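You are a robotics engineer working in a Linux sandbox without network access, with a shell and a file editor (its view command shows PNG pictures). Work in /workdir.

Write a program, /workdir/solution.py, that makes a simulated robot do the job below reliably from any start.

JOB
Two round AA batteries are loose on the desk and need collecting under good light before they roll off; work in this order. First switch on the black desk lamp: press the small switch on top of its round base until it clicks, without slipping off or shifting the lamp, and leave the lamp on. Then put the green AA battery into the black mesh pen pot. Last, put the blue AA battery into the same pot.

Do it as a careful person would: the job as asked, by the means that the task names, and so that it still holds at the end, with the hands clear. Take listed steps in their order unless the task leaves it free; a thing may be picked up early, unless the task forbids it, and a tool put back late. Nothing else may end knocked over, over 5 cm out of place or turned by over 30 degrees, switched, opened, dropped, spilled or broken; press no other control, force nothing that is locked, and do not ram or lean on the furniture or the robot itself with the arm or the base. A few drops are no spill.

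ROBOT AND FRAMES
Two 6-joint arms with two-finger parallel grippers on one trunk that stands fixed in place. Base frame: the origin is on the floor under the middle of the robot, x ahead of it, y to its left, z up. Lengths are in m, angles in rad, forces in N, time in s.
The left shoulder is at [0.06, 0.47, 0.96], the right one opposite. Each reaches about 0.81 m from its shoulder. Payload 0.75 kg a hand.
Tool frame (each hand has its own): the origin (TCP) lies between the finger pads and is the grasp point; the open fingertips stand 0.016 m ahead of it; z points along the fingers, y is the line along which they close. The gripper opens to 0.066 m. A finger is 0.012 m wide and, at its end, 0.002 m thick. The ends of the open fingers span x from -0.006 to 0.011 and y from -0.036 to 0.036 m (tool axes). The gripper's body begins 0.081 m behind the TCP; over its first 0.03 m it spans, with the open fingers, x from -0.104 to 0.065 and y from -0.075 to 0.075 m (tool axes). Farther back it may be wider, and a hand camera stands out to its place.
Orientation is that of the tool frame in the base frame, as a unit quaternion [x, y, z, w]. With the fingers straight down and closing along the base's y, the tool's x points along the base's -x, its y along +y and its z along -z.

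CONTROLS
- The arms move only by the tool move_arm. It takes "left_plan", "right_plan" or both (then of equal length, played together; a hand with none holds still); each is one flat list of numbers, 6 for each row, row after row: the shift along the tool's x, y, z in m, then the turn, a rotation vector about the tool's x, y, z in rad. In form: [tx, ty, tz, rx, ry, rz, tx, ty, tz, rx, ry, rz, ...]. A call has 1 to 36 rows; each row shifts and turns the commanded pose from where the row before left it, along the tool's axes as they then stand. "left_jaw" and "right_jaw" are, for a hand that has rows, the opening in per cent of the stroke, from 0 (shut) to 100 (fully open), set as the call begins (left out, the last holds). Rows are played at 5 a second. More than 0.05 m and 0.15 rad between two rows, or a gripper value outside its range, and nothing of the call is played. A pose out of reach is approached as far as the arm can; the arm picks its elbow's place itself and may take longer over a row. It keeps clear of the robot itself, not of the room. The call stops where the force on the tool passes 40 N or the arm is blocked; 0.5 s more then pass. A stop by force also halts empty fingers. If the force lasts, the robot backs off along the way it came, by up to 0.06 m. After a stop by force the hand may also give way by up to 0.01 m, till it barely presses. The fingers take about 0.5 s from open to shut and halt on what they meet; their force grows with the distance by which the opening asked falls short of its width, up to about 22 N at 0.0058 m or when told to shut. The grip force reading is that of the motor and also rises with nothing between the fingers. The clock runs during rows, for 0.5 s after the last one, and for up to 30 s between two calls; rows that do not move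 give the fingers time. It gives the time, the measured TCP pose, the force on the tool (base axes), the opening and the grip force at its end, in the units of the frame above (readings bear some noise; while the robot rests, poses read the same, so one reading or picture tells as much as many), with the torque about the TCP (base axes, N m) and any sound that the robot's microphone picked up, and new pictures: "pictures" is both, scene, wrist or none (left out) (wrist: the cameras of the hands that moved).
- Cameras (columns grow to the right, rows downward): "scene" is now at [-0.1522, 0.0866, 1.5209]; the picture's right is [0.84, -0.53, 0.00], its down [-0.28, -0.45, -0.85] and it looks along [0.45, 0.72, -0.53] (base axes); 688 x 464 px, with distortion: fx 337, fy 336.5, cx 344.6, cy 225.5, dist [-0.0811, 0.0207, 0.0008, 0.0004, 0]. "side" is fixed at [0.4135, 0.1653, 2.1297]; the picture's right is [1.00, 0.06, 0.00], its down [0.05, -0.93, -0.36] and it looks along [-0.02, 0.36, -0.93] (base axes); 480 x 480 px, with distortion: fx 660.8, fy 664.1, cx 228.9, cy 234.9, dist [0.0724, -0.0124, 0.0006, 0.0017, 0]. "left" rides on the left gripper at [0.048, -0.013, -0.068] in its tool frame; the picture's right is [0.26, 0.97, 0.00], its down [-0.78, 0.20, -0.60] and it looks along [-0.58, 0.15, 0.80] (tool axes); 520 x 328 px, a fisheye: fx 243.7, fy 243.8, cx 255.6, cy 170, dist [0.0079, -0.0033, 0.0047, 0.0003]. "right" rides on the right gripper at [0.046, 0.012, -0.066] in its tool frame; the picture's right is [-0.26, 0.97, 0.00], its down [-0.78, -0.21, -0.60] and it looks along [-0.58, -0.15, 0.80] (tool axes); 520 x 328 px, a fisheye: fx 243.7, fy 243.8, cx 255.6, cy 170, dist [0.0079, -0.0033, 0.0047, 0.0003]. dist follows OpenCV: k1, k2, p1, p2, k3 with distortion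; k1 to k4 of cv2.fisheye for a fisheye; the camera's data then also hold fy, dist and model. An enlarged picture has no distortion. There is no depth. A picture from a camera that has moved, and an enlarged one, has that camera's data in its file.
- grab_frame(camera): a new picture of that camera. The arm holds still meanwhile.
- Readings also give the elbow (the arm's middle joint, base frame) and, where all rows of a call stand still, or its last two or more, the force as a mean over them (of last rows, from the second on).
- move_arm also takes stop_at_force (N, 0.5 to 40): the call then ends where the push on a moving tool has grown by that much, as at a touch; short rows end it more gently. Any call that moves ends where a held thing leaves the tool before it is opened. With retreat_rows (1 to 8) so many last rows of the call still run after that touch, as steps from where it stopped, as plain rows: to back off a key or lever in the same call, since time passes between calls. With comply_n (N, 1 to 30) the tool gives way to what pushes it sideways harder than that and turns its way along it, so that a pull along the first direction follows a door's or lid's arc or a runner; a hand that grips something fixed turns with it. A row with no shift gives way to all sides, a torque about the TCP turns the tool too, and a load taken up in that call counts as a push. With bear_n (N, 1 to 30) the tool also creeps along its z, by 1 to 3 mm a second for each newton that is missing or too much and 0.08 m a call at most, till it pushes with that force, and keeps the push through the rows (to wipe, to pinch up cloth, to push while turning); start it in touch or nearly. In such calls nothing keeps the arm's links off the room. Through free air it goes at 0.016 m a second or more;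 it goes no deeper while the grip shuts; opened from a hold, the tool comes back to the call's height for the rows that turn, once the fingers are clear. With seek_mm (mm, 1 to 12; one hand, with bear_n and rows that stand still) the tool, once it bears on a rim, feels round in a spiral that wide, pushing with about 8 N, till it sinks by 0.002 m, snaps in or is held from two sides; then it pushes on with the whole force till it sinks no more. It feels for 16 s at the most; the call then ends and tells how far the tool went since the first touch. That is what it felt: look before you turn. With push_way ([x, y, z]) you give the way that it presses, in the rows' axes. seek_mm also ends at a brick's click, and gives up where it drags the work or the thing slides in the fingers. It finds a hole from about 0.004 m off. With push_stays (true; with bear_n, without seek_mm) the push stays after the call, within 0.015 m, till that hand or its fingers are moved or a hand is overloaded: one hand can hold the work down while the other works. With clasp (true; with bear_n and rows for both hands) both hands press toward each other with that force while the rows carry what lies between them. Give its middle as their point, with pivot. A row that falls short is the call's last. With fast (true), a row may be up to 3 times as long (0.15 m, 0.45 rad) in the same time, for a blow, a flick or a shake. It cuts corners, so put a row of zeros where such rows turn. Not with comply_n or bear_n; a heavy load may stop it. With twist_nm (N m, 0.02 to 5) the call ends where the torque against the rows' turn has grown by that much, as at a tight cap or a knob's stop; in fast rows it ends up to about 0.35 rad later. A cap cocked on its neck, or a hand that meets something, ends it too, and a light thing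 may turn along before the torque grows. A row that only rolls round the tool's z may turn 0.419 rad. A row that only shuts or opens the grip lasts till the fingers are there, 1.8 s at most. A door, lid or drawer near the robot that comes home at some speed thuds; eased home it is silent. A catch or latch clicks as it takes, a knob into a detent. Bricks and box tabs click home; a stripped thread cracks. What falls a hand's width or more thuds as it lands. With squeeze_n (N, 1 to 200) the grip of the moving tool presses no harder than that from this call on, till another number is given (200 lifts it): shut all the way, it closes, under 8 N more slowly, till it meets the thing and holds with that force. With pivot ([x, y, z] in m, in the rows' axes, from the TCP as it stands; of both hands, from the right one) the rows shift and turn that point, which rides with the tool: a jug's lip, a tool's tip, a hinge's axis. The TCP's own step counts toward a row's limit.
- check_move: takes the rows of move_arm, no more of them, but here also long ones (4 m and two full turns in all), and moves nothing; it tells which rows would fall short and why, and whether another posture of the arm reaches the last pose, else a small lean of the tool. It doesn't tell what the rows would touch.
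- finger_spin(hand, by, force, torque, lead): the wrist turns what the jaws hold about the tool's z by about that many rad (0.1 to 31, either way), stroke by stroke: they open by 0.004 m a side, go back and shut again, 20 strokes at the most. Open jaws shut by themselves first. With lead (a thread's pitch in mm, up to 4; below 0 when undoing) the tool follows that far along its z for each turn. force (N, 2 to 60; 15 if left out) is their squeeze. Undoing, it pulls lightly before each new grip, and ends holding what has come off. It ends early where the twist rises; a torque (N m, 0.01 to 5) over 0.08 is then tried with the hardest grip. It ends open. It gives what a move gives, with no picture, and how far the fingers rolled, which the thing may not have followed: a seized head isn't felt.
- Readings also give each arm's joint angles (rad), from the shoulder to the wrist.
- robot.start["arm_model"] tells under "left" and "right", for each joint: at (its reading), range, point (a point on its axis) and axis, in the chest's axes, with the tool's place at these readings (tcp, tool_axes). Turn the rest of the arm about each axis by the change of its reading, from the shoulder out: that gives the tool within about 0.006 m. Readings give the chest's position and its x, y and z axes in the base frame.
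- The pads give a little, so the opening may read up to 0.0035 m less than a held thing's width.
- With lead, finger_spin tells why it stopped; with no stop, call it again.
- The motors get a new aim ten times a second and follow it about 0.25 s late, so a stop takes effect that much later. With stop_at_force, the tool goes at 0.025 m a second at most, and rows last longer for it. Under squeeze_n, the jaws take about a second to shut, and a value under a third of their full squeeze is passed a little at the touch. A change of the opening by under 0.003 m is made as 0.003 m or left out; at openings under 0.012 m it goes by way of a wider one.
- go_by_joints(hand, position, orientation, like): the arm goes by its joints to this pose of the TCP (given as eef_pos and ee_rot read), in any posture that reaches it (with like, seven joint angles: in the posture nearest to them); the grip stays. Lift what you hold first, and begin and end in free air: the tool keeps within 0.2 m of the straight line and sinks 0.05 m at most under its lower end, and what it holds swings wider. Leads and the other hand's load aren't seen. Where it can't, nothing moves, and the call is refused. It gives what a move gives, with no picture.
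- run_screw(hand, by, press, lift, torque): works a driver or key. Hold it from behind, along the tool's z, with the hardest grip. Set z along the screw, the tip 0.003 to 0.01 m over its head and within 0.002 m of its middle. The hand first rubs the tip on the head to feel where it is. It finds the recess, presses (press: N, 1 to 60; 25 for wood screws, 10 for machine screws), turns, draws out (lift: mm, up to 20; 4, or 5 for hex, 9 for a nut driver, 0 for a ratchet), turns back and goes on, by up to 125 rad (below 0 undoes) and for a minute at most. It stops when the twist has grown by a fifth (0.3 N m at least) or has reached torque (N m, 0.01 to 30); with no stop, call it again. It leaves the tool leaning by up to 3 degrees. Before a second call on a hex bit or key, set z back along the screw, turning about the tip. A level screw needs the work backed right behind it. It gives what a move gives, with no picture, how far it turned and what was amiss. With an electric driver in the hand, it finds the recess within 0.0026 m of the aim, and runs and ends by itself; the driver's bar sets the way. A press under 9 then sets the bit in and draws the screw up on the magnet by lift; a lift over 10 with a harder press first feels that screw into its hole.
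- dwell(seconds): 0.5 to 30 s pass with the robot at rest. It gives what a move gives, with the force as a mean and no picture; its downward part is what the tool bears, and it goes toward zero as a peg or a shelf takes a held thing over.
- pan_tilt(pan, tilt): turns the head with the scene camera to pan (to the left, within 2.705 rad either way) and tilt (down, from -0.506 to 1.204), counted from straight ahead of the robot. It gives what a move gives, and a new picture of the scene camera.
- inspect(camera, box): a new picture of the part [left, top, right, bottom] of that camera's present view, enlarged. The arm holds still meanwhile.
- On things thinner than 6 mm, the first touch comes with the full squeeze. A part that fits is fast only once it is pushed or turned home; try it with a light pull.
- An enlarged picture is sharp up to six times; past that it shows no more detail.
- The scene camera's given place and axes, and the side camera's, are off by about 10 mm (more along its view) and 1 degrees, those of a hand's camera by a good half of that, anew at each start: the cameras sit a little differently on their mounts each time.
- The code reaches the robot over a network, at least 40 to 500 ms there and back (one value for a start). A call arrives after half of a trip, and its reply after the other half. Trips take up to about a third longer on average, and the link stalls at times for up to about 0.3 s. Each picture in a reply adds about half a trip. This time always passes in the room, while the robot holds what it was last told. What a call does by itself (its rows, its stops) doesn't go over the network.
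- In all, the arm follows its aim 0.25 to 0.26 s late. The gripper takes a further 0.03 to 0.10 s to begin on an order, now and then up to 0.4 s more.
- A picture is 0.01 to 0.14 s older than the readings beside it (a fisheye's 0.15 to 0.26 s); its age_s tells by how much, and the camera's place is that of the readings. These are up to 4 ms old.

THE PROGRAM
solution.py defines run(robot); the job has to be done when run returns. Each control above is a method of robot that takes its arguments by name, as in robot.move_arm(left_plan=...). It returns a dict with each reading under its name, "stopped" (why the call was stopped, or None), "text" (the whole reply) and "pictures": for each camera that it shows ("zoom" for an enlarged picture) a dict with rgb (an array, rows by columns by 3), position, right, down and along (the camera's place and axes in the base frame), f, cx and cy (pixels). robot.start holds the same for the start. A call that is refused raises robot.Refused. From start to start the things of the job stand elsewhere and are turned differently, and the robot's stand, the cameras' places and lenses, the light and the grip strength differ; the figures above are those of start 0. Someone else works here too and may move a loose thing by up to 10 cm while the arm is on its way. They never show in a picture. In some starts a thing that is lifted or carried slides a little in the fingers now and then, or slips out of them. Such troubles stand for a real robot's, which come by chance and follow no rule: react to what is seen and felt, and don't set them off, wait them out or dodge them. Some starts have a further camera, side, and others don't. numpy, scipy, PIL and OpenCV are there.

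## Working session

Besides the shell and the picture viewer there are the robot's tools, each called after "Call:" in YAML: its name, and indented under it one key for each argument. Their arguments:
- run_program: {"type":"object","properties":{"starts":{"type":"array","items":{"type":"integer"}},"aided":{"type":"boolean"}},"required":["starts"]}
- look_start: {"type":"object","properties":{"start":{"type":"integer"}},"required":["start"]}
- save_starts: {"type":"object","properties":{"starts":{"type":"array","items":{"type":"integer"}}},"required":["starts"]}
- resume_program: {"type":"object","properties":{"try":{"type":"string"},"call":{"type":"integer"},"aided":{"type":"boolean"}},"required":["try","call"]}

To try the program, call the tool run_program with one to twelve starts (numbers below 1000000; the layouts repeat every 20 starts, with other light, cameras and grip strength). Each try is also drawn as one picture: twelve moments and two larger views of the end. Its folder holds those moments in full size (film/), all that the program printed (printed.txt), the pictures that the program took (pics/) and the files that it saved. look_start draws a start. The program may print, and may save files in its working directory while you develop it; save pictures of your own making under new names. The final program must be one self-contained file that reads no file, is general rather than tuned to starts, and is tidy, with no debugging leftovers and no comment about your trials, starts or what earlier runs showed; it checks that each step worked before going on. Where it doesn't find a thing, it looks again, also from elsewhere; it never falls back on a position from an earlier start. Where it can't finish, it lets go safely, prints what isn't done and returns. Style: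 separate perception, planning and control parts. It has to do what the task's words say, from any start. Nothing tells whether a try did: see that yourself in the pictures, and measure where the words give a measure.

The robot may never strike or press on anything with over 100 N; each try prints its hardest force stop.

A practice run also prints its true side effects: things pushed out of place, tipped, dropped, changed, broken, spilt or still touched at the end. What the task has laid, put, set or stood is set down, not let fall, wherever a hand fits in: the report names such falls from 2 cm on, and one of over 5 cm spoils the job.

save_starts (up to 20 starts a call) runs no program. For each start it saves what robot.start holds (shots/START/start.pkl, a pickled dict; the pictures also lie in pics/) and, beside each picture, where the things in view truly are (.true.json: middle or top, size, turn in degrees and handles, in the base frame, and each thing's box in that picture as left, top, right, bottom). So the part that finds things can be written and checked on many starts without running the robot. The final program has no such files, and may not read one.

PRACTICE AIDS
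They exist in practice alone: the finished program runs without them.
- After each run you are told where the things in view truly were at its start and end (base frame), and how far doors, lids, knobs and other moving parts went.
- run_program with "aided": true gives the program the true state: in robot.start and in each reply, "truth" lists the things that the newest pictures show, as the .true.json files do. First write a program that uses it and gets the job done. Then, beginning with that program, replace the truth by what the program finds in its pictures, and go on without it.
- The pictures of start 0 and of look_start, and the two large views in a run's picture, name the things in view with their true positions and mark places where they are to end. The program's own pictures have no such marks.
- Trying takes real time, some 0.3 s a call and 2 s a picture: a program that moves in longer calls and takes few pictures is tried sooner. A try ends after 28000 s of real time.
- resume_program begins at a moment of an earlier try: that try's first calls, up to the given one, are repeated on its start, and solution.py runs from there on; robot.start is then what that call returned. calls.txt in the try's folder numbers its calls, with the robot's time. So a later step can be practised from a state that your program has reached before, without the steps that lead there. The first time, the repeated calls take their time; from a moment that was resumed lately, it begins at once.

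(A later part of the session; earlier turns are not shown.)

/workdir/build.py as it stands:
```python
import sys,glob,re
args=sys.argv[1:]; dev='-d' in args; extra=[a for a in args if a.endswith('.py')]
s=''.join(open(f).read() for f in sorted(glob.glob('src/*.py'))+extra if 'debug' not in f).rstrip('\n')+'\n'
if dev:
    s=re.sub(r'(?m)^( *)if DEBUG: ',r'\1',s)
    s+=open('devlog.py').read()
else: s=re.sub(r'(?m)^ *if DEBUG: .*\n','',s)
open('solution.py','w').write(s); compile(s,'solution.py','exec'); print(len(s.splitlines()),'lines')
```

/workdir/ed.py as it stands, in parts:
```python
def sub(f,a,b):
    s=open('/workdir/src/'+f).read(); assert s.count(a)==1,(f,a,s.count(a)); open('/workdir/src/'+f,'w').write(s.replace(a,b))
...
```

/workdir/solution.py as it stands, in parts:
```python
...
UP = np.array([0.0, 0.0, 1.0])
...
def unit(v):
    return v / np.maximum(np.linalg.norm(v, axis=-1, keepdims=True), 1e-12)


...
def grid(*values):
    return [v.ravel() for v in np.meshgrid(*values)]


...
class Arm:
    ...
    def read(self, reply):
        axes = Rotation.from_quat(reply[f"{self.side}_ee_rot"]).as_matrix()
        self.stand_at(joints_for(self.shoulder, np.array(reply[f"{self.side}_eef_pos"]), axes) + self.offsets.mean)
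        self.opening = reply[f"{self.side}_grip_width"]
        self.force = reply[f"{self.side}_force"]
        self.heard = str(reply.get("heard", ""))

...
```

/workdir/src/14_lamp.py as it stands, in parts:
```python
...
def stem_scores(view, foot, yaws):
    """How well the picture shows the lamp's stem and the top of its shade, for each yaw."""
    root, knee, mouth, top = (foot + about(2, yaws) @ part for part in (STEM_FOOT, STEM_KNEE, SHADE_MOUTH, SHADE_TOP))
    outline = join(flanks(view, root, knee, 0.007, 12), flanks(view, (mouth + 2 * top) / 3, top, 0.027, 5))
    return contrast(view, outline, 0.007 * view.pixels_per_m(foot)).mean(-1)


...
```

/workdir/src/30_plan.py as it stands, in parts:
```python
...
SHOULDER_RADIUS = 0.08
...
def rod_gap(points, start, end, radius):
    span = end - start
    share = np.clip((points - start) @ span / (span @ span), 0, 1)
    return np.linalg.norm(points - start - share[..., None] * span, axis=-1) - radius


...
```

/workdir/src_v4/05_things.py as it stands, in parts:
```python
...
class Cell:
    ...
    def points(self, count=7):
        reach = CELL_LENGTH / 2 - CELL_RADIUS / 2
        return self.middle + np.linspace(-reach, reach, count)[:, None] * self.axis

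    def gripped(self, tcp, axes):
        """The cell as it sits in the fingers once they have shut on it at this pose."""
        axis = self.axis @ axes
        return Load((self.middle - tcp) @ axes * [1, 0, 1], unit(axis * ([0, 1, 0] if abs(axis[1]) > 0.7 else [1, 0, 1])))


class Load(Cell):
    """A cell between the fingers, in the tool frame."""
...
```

```bash
cd /workdir && cat src/40_control.py
```

```text
# ------------------------------------------------------------------ control

# Friction and weight leave each joint this far behind its aim, moving forward and
# backward; at the shoulder that grows with each metre that the wrist is out.
LAGS = np.array([[0.002, 0.008, 0.006, 0.003, 0.004, 0.003], [-0.002, -0.009, -0.009, -0.003, -0.004, -0.003]])
LAGS_PER_REACH = np.array([[0, -0.036, 0, 0, 0, 0], [0, -0.082, 0, 0, 0, 0]])
OFFSET_DOUBT = np.diag(np.radians([1, 1, 1, 3, 3, 3]) ** 2)
BRISK, GENTLE, CREEP = 0.025, 0.010, 0.003  # m a row


class Head:
    """The head with the scene camera."""

    def __init__(self, robot):
        self.robot, self.mount, self.calibrated = robot, (np.zeros(3), np.eye(3)), False
        self.place = np.array(robot.start["pictures"]["scene"]["position"])

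    def look(self, point, aside=0.0, tilt=0.78):
        pan = float(np.clip(bearing(point - self.place) + aside, -2.7, 2.7))
        picture = self.robot.pan_tilt(pan=pan, tilt=tilt)["pictures"]["scene"]
        given = View(picture)
        return View(picture, given.origin + given.axes @ self.mount[0], given.axes @ self.mount[1])

    def zoom(self, view, point, radius):
        """An enlarged part of the present view: what lies within radius of a point."""
        half = np.clip(radius * view.pixels_per_m(point), 36, 150) * view.size / view.size[1]
        middle = np.clip(view.project(point), half, view.size - half)
        box = [int(value) for value in (*(middle - half), *(middle + half))]
        return View(self.robot.inspect(camera="scene", box=box)["pictures"]["zoom"], view.origin, view.axes)

    def calibrate(self, foot):
        """Find out from the lamp's foot, seen in each corner of the picture, how the camera sits."""
        views, feet = [], []
        for aside, tilt in ((-0.7, 0.6), (-0.8, 1.1), (0.8, 1.1), (0.7, 0.6), (0.0, 0.78)):
            view = self.look(foot, aside, tilt)
            rough, _ = fix_place(view, foot_outline, foot, 0.08, 0.005)
            place, score = fix_place(view, foot_outline, rough, 0.003, 0.005, 0.02)
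            if score > 0.45:
                views.append(view)
                feet.append(place)
        if len(views) < 3:
            raise Trouble("the head does not see the lamp from enough directions")
        self.mount, self.calibrated = fit_head_mount(views, feet), True
        if DEBUG: print('head', len(views), self.mount[0], np.degrees(Rotation.from_matrix(self.mount[1]).as_rotvec()))


class JointOffsets:
    """How far an arm's true joint angles are from its readings, as a Kalman filter."""

    def __init__(self):
        self.mean, self.doubt = np.zeros(6), OFFSET_DOUBT

    def loosen(self, share):
        self.doubt = (1 - share) * self.doubt + share * OFFSET_DOUBT

    def learn(self, slopes, sight, miss):
        """Take in that a point seen along sight lies off by miss; returns the change of the offsets."""
        noise = 0.003 ** 2 * (sight @ sight) * np.eye(3) + 0.025 ** 2 * np.outer(sight, sight)
        gain = self.doubt @ slopes @ np.linalg.inv(slopes.T @ self.doubt @ slopes + noise)
        self.mean, self.doubt = self.mean + gain @ miss, self.doubt - gain @ slopes.T @ self.doubt
        self.loosen(0.03)
        return gain @ miss


class Arm:
    """One arm with its gripper and its hand camera."""

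    def __init__(self, robot, side):
        self.robot, self.side = robot, side
        self.shoulder = np.add(robot.start["chest position"], robot.start["arm_model"][side]["point"][1])
        self.offsets = JointOffsets()
        self.read(robot.start)
        self.aim, self.bias = self.joints + self.lags(self.joints).mean(0), np.zeros(6)
        camera = View(robot.start["pictures"][side])
        self.mount = (camera.origin - self.tcp) @ self.axes, self.axes.T @ camera.axes
        self.calibrated, self.held, self.approach = False, None, None

    def read(self, reply):
        axes = Rotation.from_quat(reply[f"{self.side}_ee_rot"]).as_matrix()
        self.stand_at(joints_for(self.shoulder, np.array(reply[f"{self.side}_eef_pos"]), axes) + self.offsets.mean)
        self.opening = reply[f"{self.side}_grip_width"]
        self.force = reply[f"{self.side}_force"]
        self.heard = str(reply.get("heard", ""))

    def stand_at(self, joints):
        self.joints = joints
        _, _, self.tcp, self.axes = arm_frames(self.shoulder, joints)

    def correct(self, view, seen, known):
        """Correct the arm's idea of its own pose by a point that its camera has seen off its known place."""
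        slopes = point_slopes(self.shoulder, self.joints, (seen - self.tcp) @ self.axes)
        change = self.offsets.learn(slopes, seen - view.origin, known - seen)
        self.aim = self.aim + change
        if DEBUG: before = self.tcp
        self.stand_at(self.joints + change)
        if DEBUG: print('      offsets', np.degrees(self.offsets.mean).round(1), 'tcp moved', ((self.tcp - before) * 1000).round(1))

    def play(self, aims, rest=0, **options):
        """Move the joints' aims through the given values, a row for each where that is allowed."""
        steps = [self.aim]
        for aim in aims:
            steps.extend(subdivide(self.shoulder, steps[-1], aim, 0.045, 0.14))
        _, _, tcp, axes = arm_frames(self.shoulder, np.array(steps + [steps[-1]] * rest) - self.offsets.mean)
        rows = np.hstack([np.einsum("nij,ni->nj", axes[:-1], np.diff(tcp, axis=0)),
                          Rotation.from_matrix(np.swapaxes(axes[:-1], 1, 2) @ axes[1:]).as_rotvec()])
        self.aim = steps[-1]
        for first in range(0, len(rows), 36):
            reply = self.robot.move_arm(**{f"{self.side}_plan": rows[first:first + 36].ravel().tolist()}, **options)
            self.read(reply)
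            if reply["stopped"] or "out of reach" in reply["text"]:
                self.aim = self.joints
                raise Trouble(f"the {self.side} arm was stopped: {reply['stopped'] or 'out of reach'}")

    def lags(self, joints):
        return LAGS + LAGS_PER_REACH * level_distance(arm_frames(self.shoulder, joints)[1], self.shoulder)

    def lead(self, path, lag):
        """Aims for going along a path of joint angles, each joint led by its friction."""
        aims = []
        for before, after in zip(path, path[1:]):
            wanted = self.bias + np.where(after > before, *self.lags(after))
            lag = lag + (wanted - lag) * np.minimum(np.abs(after - before) / 0.004, 1)
            aims += [after + lag] if aims else [before + lag, after + lag]
        return aims

    def follow(self, corners, pace, rest=0, free=True):
        """Go through joint angles; moves in free air refine the joints' lead."""
        path = [self.joints]
        for corner in corners:
            path.extend(subdivide(self.shoulder, path[-1], corner, pace, 0.11))
        self.play(self.lead(path, self.aim - self.joints), rest)
        if free:
            moved = np.abs(path[-1] - path[-5:][0]) > 0.005
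            self.bias = np.clip(self.bias + 0.6 * moved * (path[-1] - self.joints),
                                *(self.aim - self.joints - self.lags(self.joints)))

    def line_to(self, tcp, axes, pace):
        """Joint angles along the straight line from here to a pose."""
        shares = np.linspace(0, 1, int(np.linalg.norm(tcp - self.tcp) / pace) + 2)[:, None]
        rotvec = Rotation.from_matrix(self.axes.T @ axes).as_rotvec()
        path = joints_for(self.shoulder, self.tcp + shares * (tcp - self.tcp), self.axes @ turn(shares * rotvec))
        if np.abs(np.diff(path, axis=0)).max() > 2:
            raise Trouble(f"the {self.side} wrist cannot turn that far")
        return path

    def slide(self, tcp, axes, pace=GENTLE, rest=2, free=True):
        self.follow(self.line_to(tcp, axes, pace)[1:], 1.5 * pace, rest, free)
        if DEBUG: print('      slide', self.robot.count, ((self.tcp - tcp) * 1000).round(1), 'bias', (self.bias * 1000).round(), self.force, self.heard)

    def settle(self, tcp, axes, within=0.002):
        """Go to a place over the work; its height matters less than its place on the level."""
        for _ in range(3):
            self.slide(tcp, axes)
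            if np.linalg.norm((tcp - self.tcp) * [1, 1, 0.4]) < within:
                break

    def travel(self, scene, goal):
        """Go to joint angles by a way that is clear of the things."""
        self.bias = np.zeros(6)
        self.offsets.loosen(0.3)
        self.follow(plan_path(scene, self.shoulder, self.joints, goal, self.opening, self.held), BRISK, rest=3)
        if DEBUG: print('      travel', self.robot.count, ((self.tcp - arm_frames(self.shoulder, goal)[2]) * 1000).round(1), 'bias', (self.bias * 1000).round())

    def go_to(self, scene, approach):
        """Go to the place from which the hand first looks at its work."""
        self.withdraw()
        self.travel(scene, joints_for(self.shoulder, approach.tcp + approach.standoff, approach.axes))
        self.approach = approach

    def withdraw(self):
        """Come back from the work the way the hand went in."""
        if self.approach is not None:
            way, self.approach = self.approach, None
            rise = (way.tcp + way.hover - self.tcp)[2]
            if rise > 0:
                self.slide(self.tcp + rise * UP, self.axes, 0.6 * GENTLE)
            if (way.tcp + way.standoff - self.tcp)[2] > 0.02:
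                self.slide(way.tcp + way.standoff, self.axes)

    def fold(self, scene):
        """Fold the arm out of the head's view; while the desk is unknown, straight up and back."""
        self.withdraw()
        if np.abs(self.joints - FOLDED).max() < 0.25:
            return
        if scene.lamp is not None:
            self.travel(scene, FOLDED)
            return
        for place in retreat_places(self.shoulder, self.tcp):
            self.slide(place, self.axes, BRISK, rest=0)
        self.follow([np.r_[self.joints[0], FOLDED[1:]], FOLDED], BRISK, rest=3)

    def touch_down(self, tcp, axes, doubt):
        """Lower the tool to about tcp, until the desk holds it back, and take most of the push off again."""
        self.slide(tcp + doubt * UP, axes, 1.5 * CREEP, free=False)
        friction = self.force[2]
        for height in np.arange(doubt - 0.002, -doubt - 0.003, -0.002):
            self.slide(tcp + height * UP, axes, free=False)
            if self.tcp[2] > tcp[2] + height + 0.001 and self.force[2] > friction + 2:
                break
        lags = self.lags(self.joints)
        sinking = np.where(point_slopes(self.shoulder, self.joints, [0, 0, TIP_Z])[:, 2] < 0, *lags)
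        self.play([self.joints + self.bias + (sinking + lags.mean(0)) / 2])
        if DEBUG: print('      eased', ((self.tcp - tcp) * 1000).round(1), self.force)

    def press(self, tcp, axes, point, force):
        """Lower the tool to tcp, press a point of it straight down and rise again; tells if that clicked."""
        path = self.line_to(tcp, axes, CREEP)
        down = self.lead(path, self.aim - self.joints)
        push = force * point_slopes(self.shoulder, path[-1], point) @ -UP / JOINT_STIFFNESS
        self.play(down + [down[-1] + share * push for share in (0.3, 0.6, 0.85, 1, 1, 0.3)]
                  + self.lead(path[::-1], down[-1] - path[-1]))
        if DEBUG: print('      press', force, ((self.tcp - tcp) * 1000).round(1), self.force, self.heard)
        return "click" in self.heard

    def grip(self, opening, rest=4):
        self.play([], rest, **{f"{self.side}_jaw": 100 * opening / FULL_OPENING})
        if DEBUG: print('      grip', self.opening, self.force)

    def release(self):
        opening, self.held = self.held.width + RELEASE_PLAY, None
        self.grip(opening)
        self.withdraw()

    def holds_cell(self):
        return self.held is not None and abs(self.opening - self.held.width) < 0.004

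    def picture(self):
        return self.robot.grab_frame(camera=self.side)["pictures"][self.side]

    def look(self):
        return View(self.picture(), self.tcp + self.axes @ self.mount[0], self.axes @ self.mount[1])

    def calibrate(self):
        """Find out from the fingers' outlines how the camera sits on the hand."""
        if self.calibrated:
            return
        pictures = [(self.robot.start[f"{self.side}_grip_width"], self.robot.start["pictures"][self.side])]
        for opening in (FULL_OPENING, 0.0):
            self.grip(opening)
            pictures.append((opening, self.picture()))
        origin, axes, share = fit_hand_mount(pictures, *self.mount)
        if DEBUG: print('    mount', origin, round(share, 2))
        if share > 0.3:
            self.mount, self.calibrated = (origin, axes), True
```

```bash
cd /workdir && cat src/50_job.py
```

```text
# ------------------------------------------------------------------ the job

LOOK_ROUND = ((0.0, 0.78), (0.7, 0.78), (-0.7, 0.78), (0.0, 1.1), (1.5, 0.78), (-1.5, 0.78))  # pan aside, tilt
MOVED = 0.012
ROUNDS = 14


class Lookout:
    """Finds the things with the head and keeps the scene up to date."""

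    def __init__(self, robot, scene, shoulders):
        self.head, self.scene, self.shoulders = Head(robot), scene, shoulders
        self.middle = self.head.place + 0.6 * heading(robot.start["head pan, tilt"][0])

    def search(self, find):
        """What find first makes out as the head looks round, and the view that shows it."""
        for aside, tilt in LOOK_ROUND:
            view = self.head.look(self.middle, aside, tilt)
            found = find(view)
            if found is not None:
                break
        return found, view

    def find_foot(self, view):
        return find_foot(view, desk_places(view, self.shoulders))

    def find_lamp(self, view):
        foot = self.find_foot(view)
        return None if foot is None else fit_lamp(view, self.head.zoom(view, foot + BASE_WALL * UP, 0.11), foot)

    def find_pot(self, view, radius=np.inf):
        places = desk_places(view, self.shoulders)
        if self.scene.pot is not None:
            places = places[level_distance(places, self.scene.pot) < radius]
        for guess, rough in peaks(places, place_scores(view, pot_outline, places, 1.0), 0.03, 3):
            if rough < 0.1:
                break
            close = self.head.zoom(view, guess + POT_HEIGHT / 2 * UP, 0.09)
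            pot, score = fix_place(close, pot_outline, guess, 0.015, 0.003)
            if DEBUG: print('  pot', pot, round(rough, 2), round(score, 2))
            if score > 0.38:
                return pot
        return None

    def find_cell(self, view, colour, enlarge=True):
        spots = [points.mean(0) for _, points in colour_spots(view, colour, self.scene.pot + CELL_RADIUS * UP)]
        spots = [spot for spot in spots
                 if within_reach(spot, self.shoulders) and level_distance(spot, self.scene.pot) > POT_RADIUS]
        for spot in spots[:5]:
            cell = lying_cell(self.head.zoom(view, spot, 0.05) if enlarge else view, colour, spot, 0.03)
            if cell is not None:
                return cell
        return None

    def locate_lamp(self):
        """Find the lamp and tell whether it is on."""
        if not self.head.calibrated:
            foot, _ = self.search(self.find_foot)
            if foot is None:
                raise Trouble("the lamp is nowhere to be seen")
            self.head.calibrate(foot)
            self.middle = foot
        lamp, view = self.search(self.find_lamp)
        if lamp is None:
            raise Trouble("the lamp is nowhere to be seen")
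        self.scene.lamp = lamp
        return is_lit(view, lamp)

    def locate_pot(self):
        """Find the pot and tell the colours of the cells that show in it."""
        pot, view = self.search(self.find_pot)
        if pot is None:
            raise Trouble("the pen pot is nowhere to be seen")
        self.scene.pot = pot
        close = self.head.zoom(view, pot + 0.02 * UP, 0.06)
        return {colour for colour in COLOUR_CHANNELS if shows_in_pot(close, colour, pot, [0.012])}

    def locate_cells(self, colours):
        found = {colour: self.search(lambda view: self.find_cell(view, colour))[0] for colour in colours}
        self.scene.cells = {colour: cell for colour, cell in found.items() if cell is not None}

    def notices_move(self):
        """Glance past the arm; take over the places of things that are seen to have been moved."""
        scene, view, noticed = self.scene, self.head.look(self.middle), False
        if DEBUG: print('  GLANCE', self.head.robot.count)
        pot = self.find_pot(view, 0.15)
        if pot is not None and level_distance(pot, scene.pot) > MOVED:
            scene.pot, noticed = pot, True
        for colour, known in scene.cells.items():
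            cell = self.find_cell(view, colour)
            if cell is not None and MOVED < level_distance(cell.sleeve, known.sleeve) < 0.15:
                scene.cells[colour], noticed = cell, True
        if DEBUG: print('Trouble: noticed a move', scene.pot, scene.cells) if noticed else None
        return noticed


class Job:
    def __init__(self, robot):
        self.robot, self.scene = robot, Scene()
        self.arms = {side: Arm(robot, side) for side in ("left", "right")}
        self.shoulders = {side: arm.shoulder for side, arm in self.arms.items()}
        self.lookout = Lookout(robot, self.scene, self.shoulders)
        self.lit, self.potted, self.pot_shifted = False, set(), False

    def loose(self):
        return [colour for colour in COLOUR_CHANNELS if colour not in self.potted]

    def undone(self):
        return (["switch on the desk lamp"] * (not self.lit)
                + [f"put the {colour} battery into the pen pot" for colour in self.loose()])

    def carrier(self):
        """The arm that has a cell between its fingers, if any."""
        for arm in self.arms.values():
            if not arm.holds_cell():
                arm.held = None
        return next((arm for arm in self.arms.values() if arm.held is not None), None)

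    def fold_arms(self, but=None):
        for arm in self.arms.values():
            if arm is not but:
                arm.fold(self.scene)

    def take_stock(self):
        """With the arms out of the way, see where things are and what has been achieved."""
        carrying = self.carrier() is not None
        self.fold_arms()
        self.lit = self.lookout.locate_lamp()
        self.potted |= self.lookout.locate_pot()
        self.lookout.locate_cells(self.loose()[carrying:])
        if DEBUG: print('SURVEY', self.robot.count, self.scene.lamp, self.scene.pot, self.scene.cells, self.lit, self.potted)

    def approach(self, what, make_plan):
        """Bring a hand to its work, and plan anew if something has been moved meanwhile."""
        for _ in range(4):
            plan = make_plan()
            if plan is None:
                raise Trouble(f"no hand can get at {what}")
            arm = self.arms[plan.side]
            if DEBUG: print('APPROACH', what, plan.side, joints_for(arm.shoulder, plan.tcp, plan.axes).round(2), plan.opening, round(plan.merit, 3))
            self.fold_arms(but=arm)
            arm.go_to(self.scene, plan)
            if arm.held is None:
                arm.calibrate()
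                arm.grip(plan.opening)
            if not self.lookout.notices_move():
                return arm, plan
        raise Trouble("things keep moving")

    def press_switch(self):
        arm, plan = self.approach("the lamp's switch", lambda: plan_press(self.scene, self.shoulders))
        button = self.scene.lamp.button
        for doubt, step in ((0.04, plan.hover), (0.015, 0.013 * UP), (0.007, 0.011 * UP), (0.005, 0.010 * UP)):
            view, last_check = arm.look(), doubt < 0.01
            seen = find_button(view, button, doubt)
            if seen is not None:
                arm.correct(view, seen, button)
            elif not last_check:
                raise Trouble("the hand's camera does not find the lamp's switch")
            if last_check and level_distance(arm.tcp, plan.tcp) < 0.002:
                break
            arm.settle(plan.tcp + step, plan.axes, within=0.004)
        force = min(6 + 2 * len(self.scene.tried), 14)
        if not arm.press(plan.tcp - 0.001 * UP, plan.axes, leading_point(plan.axes), force):
            raise Trouble("the lamp's switch did not click")

    def look_with_hands(self, colour):
        """Look from above where the head cannot see: into the pot and behind it, and behind the lamp."""
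        for thing in (self.scene.pot, self.scene.lamp.foot):
            place = thing + 0.06 * heading(bearing(thing - self.lookout.head.place))
            plan = best_of(plan_lookout(self.scene, side, shoulder, place) for side, shoulder in self.shoulders.items())
            if plan is None:
                continue
            arm = self.arms[plan.side]
            self.fold_arms(but=arm)
            arm.go_to(self.scene, plan)
            arm.grip(FULL_OPENING)
            view = arm.look()
            cell = self.lookout.find_cell(view, colour, enlarge=False)
            if cell is not None:
                self.scene.cells[colour] = cell
                return
        raise Trouble(f"the {colour} battery is nowhere to be seen")

    def make_room(self, colour):
        """Slide the pot a little away from a cell that lies too close to it for any grasp; only once."""
        step = None if self.pot_shifted else plan_pot_shift(self.scene, self.shoulders, colour)
        if step is None:
            raise Trouble(f"no hand can get at the {colour} battery")
        arm, plan = self.approach("the pen pot", lambda: plan_pinch(self.scene, self.shoulders))
        for doubt, share in ((0.03 + 0.01 * len(self.scene.tried), 1), (0.018, 0)):
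            view = arm.look()
            arm.correct(view, self.check_mouth(view, doubt), self.scene.mouth)
            arm.settle(plan.tcp + share * plan.hover, plan.axes, within=0.004)
        self.pot_shifted = True
        arm.grip(0.0)
        arm.slide(plan.tcp + step, plan.axes, CREEP, free=False)
        arm.grip(plan.opening)
        self.scene.pot = self.scene.pot + step

    def pick_up(self, colour):
        arm, plan = self.approach(f"the {colour} battery", lambda: plan_pick(self.scene, self.shoulders, colour))
        cell, first_doubt = self.scene.cells[colour], 0.035 + 0.01 * len(self.scene.tried)
        for doubt, step in ((first_doubt, plan.hover), (0.02, 0.024 * UP), (0.012, 0.014 * UP)):
            view = arm.look()
            seen = lying_cell(view, colour, cell.sleeve, doubt, doubt / 2)
            if seen is None or abs(seen.axis @ cell.axis) < 0.9:
                raise Trouble(f"the {colour} battery no longer lies as it did")
            axis = seen.axis @ arm.axes
            arm.correct(view, seen.sleeve, cell.sleeve)
            seen = Cell.with_sleeve(cell.sleeve, unit(arm.axes @ axis * [1, 1, 0]))
            if DEBUG: print('    turn', np.degrees(wrap(bearing(seen.axis) - bearing(cell.axis))).round())
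            plan.follow(cell, seen)
            cell = seen
            arm.settle(plan.tcp + step, plan.axes, within=0.003)
        arm.touch_down(plan.tcp, plan.axes, 0.003)
        arm.held = cell.gripped(plan.tcp, plan.axes)
        arm.grip(0.0)
        if not arm.holds_cell():
            arm.grip(plan.opening)
            raise Trouble(f"the fingers missed the {colour} battery")
        del self.scene.cells[colour]
        arm.withdraw()
        self.check_load(arm, arm.look(), colour)
        return arm

    def check_load(self, arm, view, colour):
        """Make sure that the cell is still there, and see how it sits in the fingers now."""
        if not arm.holds_cell():
            raise Trouble(f"the {colour} battery slipped out of the fingers")
        seen = held_cell(view, colour, arm.held.in_base(arm.tcp, arm.axes), arm.axes[:, 1])
        if seen is not None:
            arm.held = seen.gripped(arm.tcp, arm.axes)
        if DEBUG: print('    load', arm.opening, arm.held)

    def check_mouth(self, view, doubt):
        """Where the hand sees the pot's mouth. Less proof is asked from afar, and once the head has looked anew."""
        seen = find_mouth(view, self.scene.mouth, doubt, max(0.43 - 3 * doubt - 0.03 * len(self.scene.tried), 0.25))
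        if seen is None:
            raise Trouble("the pen pot no longer stands where it did")
        return seen

    def put_in_pot(self, arm, colour):
        def release_plan(keep_axes=None):
            return plan_release(self.scene, arm.side, arm.shoulder, arm.held, keep_axes)

        _, plan = self.approach("the pen pot", release_plan)
        first_doubt = 0.03 + 0.01 * len(self.scene.tried)
        for doubt, share in ((first_doubt, 1.0), (0.018, 0.45), (0.012, 0.0)):
            view = arm.look()
            seen = self.check_mouth(view, doubt)
            if share > 0:
                self.check_load(arm, view, colour)
                plan = release_plan(plan.axes)
                if plan is None:
                    raise Trouble(f"the {colour} battery has slid in the fingers")
                arm.approach = plan
            arm.correct(view, seen, self.scene.mouth)
            arm.settle(plan.tcp + share * plan.hover, plan.axes, within=0.004)
        self.check_mouth(arm.look(), 0.012)
        if DEBUG: print('    gap', {k: np.round(v, 3) for k, v in clearances(self.scene, arm.shoulder, arm.joints, 0.02, arm.held).items() if k == 'pot'}, 'lean', np.degrees(np.arccos(-arm.axes[2, 2])).round(), 'low', (arm.held.in_base(arm.tcp, arm.axes).points(2)[:, 2] - 0.770).round(3))
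        arm.release()
        if shows_in_pot(arm.look(), colour, self.scene.pot, [0.012, 0.03]):
            self.potted.add(colour)

    def set_down(self, arm):
        """Lay the held cell on the free desk, where it can be taken anew."""
        plan = plan_set_down(self.scene, arm.side, arm.shoulder, arm.held)
        if plan is None:
            raise Trouble("there is no free place for the battery")
        arm.go_to(self.scene, plan)
        arm.settle(plan.tcp + plan.hover, plan.axes, within=0.004)
        arm.touch_down(plan.tcp, plan.axes, 0.011)
        arm.release()

    def collect(self, colour):
        """Put a cell into the pot or, where that cannot be done at one go, take the first step toward it."""
        arm = self.carrier()
        if arm is None:
            if colour not in self.scene.cells:
                self.look_with_hands(colour)
            if plan_pick(self.scene, self.shoulders, colour) is None:
                self.make_room(colour)
                return
            arm = self.pick_up(colour)
        if plan_release(self.scene, arm.side, arm.shoulder, arm.held) is None:
            self.set_down(arm)
        else:
            self.put_in_pot(arm, colour)

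    def do_next_step(self):
        if self.lit:
            self.collect(self.loose()[0])
        else:
            self.press_switch()
        self.scene.tried.clear()

    def do(self):
        """Look, do the first step that is still open, and look again, until all is done."""
        for rounds_left in reversed(range(ROUNDS)):
            try:
                self.take_stock()
                if not self.undone() or not rounds_left:
                    return
                self.do_next_step()
            except (Trouble, self.robot.Refused) as trouble:
                print("Trouble:", trouble)
                self.scene.tried += [arm.approach.axes for arm in self.arms.values() if arm.approach is not None]

    def finish(self):
        """Let go of anything still held, clear the hands and tell how the job stands."""
        try:
            if self.carrier() is not None:
                self.set_down(self.carrier())
            self.fold_arms()
        except (Trouble, self.robot.Refused) as trouble:
            print("Trouble:", trouble)
        print("Not done: " + "; ".join(self.undone()) if self.undone() else "Done.")


def run(robot):
    job = Job(robot)
    job.do()
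    job.finish()
```

```bash
cd /workdir && cat devlog.py && python3 build.py && awk 'length>120{print FILENAME": "FNR": "length}' solution.py; python3 -m pyflakes solution.py 2>&1 | head; python3 - <<'E'
import re,ast
s=open('/workdir/solution.py').read()
t=ast.parse(s)
names=set()
for n in ast.walk(t):
    if isinstance(n,(ast.FunctionDef,ast.ClassDef)): names.add(n.name)
for n in t.body:
    if isinstance(n,ast.Assign):
        for x in ast.walk(n):
            if isinstance(x,ast.Name) and isinstance(x.ctx,ast.Store): names.add(x.id)
for n in sorted(names):
    if len(re.findall(r'\b'+n+r'\b',s))<2: print('unused',n)
E
```

```text
class Logged:
    def __init__(self, robot):
        import pickle
        self._robot, self._file, self._pickle = robot, open("log.pkl", "wb"), pickle
        self.start, self.Refused, self.truth, self.count = robot.start, robot.Refused, {}, 0
        self._note("start", {}, robot.start)

    def _note(self, name, kwargs, reply):
        slim = dict(reply)
        slim["pictures"] = {c: {k: v for k, v in p.items() if k != "rgb"} for c, p in reply.get("pictures", {}).items()}
        if "truth" in slim:
            slim["truth"] = [t for t in slim["truth"] if not t["name"].endswith(" key")]
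            self.last_truth = slim["truth"]
        self._pickle.dump((name, kwargs, slim), self._file)
        self._file.flush()

    def __getattr__(self, name):
        def call(**kwargs):
            reply = getattr(self._robot, name)(**kwargs)
            self.count += 1
            self.last = reply
            self._note(name, kwargs, reply)
            return reply
        return call


_run = run


def run(robot):
    np.set_printoptions(precision=4, suppress=True, linewidth=200)
    import contextlib, io
    with open("debug.txt", "w", buffering=1) as f, contextlib.redirect_stdout(f):
        _run(Logged(robot))
    print("".join(l for l in open("debug.txt") if l.startswith(("Not done", "Trouble", "Done"))), end="")


def _recorded(name):
    import pickle
    inner = globals()[name]

    def call(view, *args):
        result = inner(view, *args)
        state = {k: v for k, v in vars(view).items() if k not in ("rgb", "grey", "_smooth")}
        state["png"] = cv2.imencode(".png", view.rgb.astype("u1"))[1]
        plain = lambda a: vars(a) if isinstance(a, Cell) else a
        with open("seen.pkl", "ab") as f:
            pickle.dump((name, state, [plain(a) for a in args], plain(result)), f)
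        return result
    globals()[name] = call


for _name in ("find_mouth", "find_button", "held_cell"):
    _recorded(_name)
1537 lines
solution.py: 131: 122
solution.py: 459: 121
solution.py: 754: 123
solution.py: 867: 122
python3.13: No module named pyflakes
```

```bash
cd /workdir && sed -n '131p;459p;754p;867p' solution.py; grep -h "gap {" runs/026_*/debug.txt runs/028_*/debug.txt | cut -c1-140 | head -24
```

```text
        return Load((self.middle - tcp) @ axes * [1, 0, 1], unit(axis * ([0, 1, 0] if abs(axis[1]) > 0.7 else [1, 0, 1])))
    score, foot = max(((score + stem_scores(view, foot, yaws).max(), foot) for foot, score in discs), key=lambda f: f[0])
    found["shoulder"] = rod_gap(points[..., :len(balls), :], shoulder - 0.13 * UP, shoulder, SHOULDER_RADIUS) - balls[:, 3]
    choice, ahead, depth = grid(np.arange(len(choices)), np.arange(-0.016, 0.025, 0.004), np.arange(-0.016, 0.041, 0.008))
    gap {'pot': array([0.009, 0.032])} lean 33.0 low [0.05  0.087]
    gap {'pot': array([0.009, 0.035])} lean 33.0 low [0.052 0.087]
    gap {'pot': array([0.008, 0.038])} lean 18.0 low [0.051 0.078]
    gap {'pot': array([0.011, 0.046])} lean 25.0 low [0.087 0.063]
    gap {'pot': array([0.009, 0.045])} lean 25.0 low [0.079 0.063]
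    gap {'pot': array([0.01, 0.04])} lean 18.0 low [0.049 0.08 ]
    gap {'pot': array([0.009, 0.039])} lean 17.0 low [0.075 0.055]
    gap {'pot': array([0.006, 0.032])} lean 25.0 low [0.046 0.074]
    gap {'pot': array([0.007, 0.034])} lean 25.0 low [0.051 0.082]
    gap {'pot': array([0.008, 0.038])} lean 17.0 low [0.072 0.049]
    gap {'pot': array([0.008, 0.039])} lean 18.0 low [0.051 0.078]
    gap {'pot': array([0.009, 0.038])} lean 18.0 low [0.077 0.052]
    gap {'pot': array([0.009, 0.041])} lean 18.0 low [0.05 0.08]
    gap {'pot': array([0.008, 0.038])} lean 17.0 low [0.074 0.054]
    gap {'pot': array([0.009, 0.037])} lean 17.0 low [0.051 0.077]
    gap {'pot': array([0.009, 0.04 ])} lean 17.0 low [0.05  0.075]
    gap {'pot': array([0.008, 0.039])} lean 17.0 low [0.056 0.076]
    gap {'pot': array([0.009, 0.043])} lean 10.0 low [0.062 0.076]
    gap {'pot': array([0.008, 0.038])} lean 17.0 low [0.074 0.055]
```

```bash
cd /workdir && python3 - <<'E'
import glob,re,numpy as np
first=[];later=[]
for f in sorted(glob.glob('runs/0[23]*/debug.txt')):
    w=[float(x) for x in re.findall(r'warmth (\S+)',open(f).read())]
    if w: first.append(w[0]); later+= [(x,f) for x in w[1:]]
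print(len(first),np.percentile(first,[0,10,50,90,100]))
v=np.array([x for x,_ in later]); print(len(v),np.percentile(v,[0,2,5,10,50,90,100]))
print([(x,f) for x,f in later if x<0.1][:30])
E
python3 - <<'E'
import sys; sys.path.insert(0,'/workdir')
import os; os.chdir('/workdir')
from ed import sub
sub('05_things.py','''        axis = self.axis @ axes
        return Load((self.middle - tcp) @ axes * [1, 0, 1], unit(axis * ([0, 1, 0] if abs(axis[1]) > 0.7 else [1, 0, 1])))
''','''        axis = self.axis @ axes
        squared = axis * ([0, 1, 0] if abs(axis[1]) > 0.7 else [1, 0, 1])
        return Load((self.middle - tcp) @ axes * [1, 0, 1], unit(squared))
''')
sub('14_lamp.py','''    score, foot = max(((score + stem_scores(view, foot, yaws).max(), foot) for foot, score in discs), key=lambda f: f[0])
''','''    feet = [(foot, score + stem_scores(view, foot, yaws).max()) for foot, score in discs]
    foot, score = max(feet, key=lambda found: found[1])
''')
sub('30_plan.py','''    found["shoulder"] = rod_gap(points[..., :len(balls), :], shoulder - 0.13 * UP, shoulder, SHOULDER_RADIUS) - balls[:, 3]
''','''    hand = points[..., :len(balls), :]
    found["shoulder"] = rod_gap(hand, shoulder - 0.13 * UP, shoulder, SHOULDER_RADIUS) - balls[:, 3]
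''')
sub('30_plan.py','''    choice, ahead, depth = grid(np.arange(len(choices)), np.arange(-0.016, 0.025, 0.004), np.arange(-0.016, 0.041, 0.008))
''','''    choice, ahead, depth = grid(range(len(choices)), np.arange(-0.016, 0.025, 0.004), np.arange(-0.016, 0.041, 0.008))
''')
E
python3 build.py && awk 'length>120{print FILENAME": "FNR": "length}' solution.py; python3 build.py -d
```

```text
44 [-0.028 -0.026 -0.023 -0.017 -0.016]
194 [-0.028   -0.02614  0.12615  0.2176   0.233    0.249    0.253  ]
[(-0.028, 'runs/021_start66/debug.txt'), (-0.025, 'runs/021_start69/debug.txt'), (-0.026, 'runs/021_start69/debug.txt'), (-0.025, 'runs/021_start72/debug.txt'), (-0.025, 'runs/021_start72/debug.txt'), (-0.027, 'runs/022_start66/debug.txt'), (-0.027, 'runs/022_start69/debug.txt'), (-0.027, 'runs/022_start69/debug.txt'), (-0.025, 'runs/022_start72/debug.txt'), (-0.024, 'runs/022_start72/debug.txt')]
1540 lines
1622 lines
```

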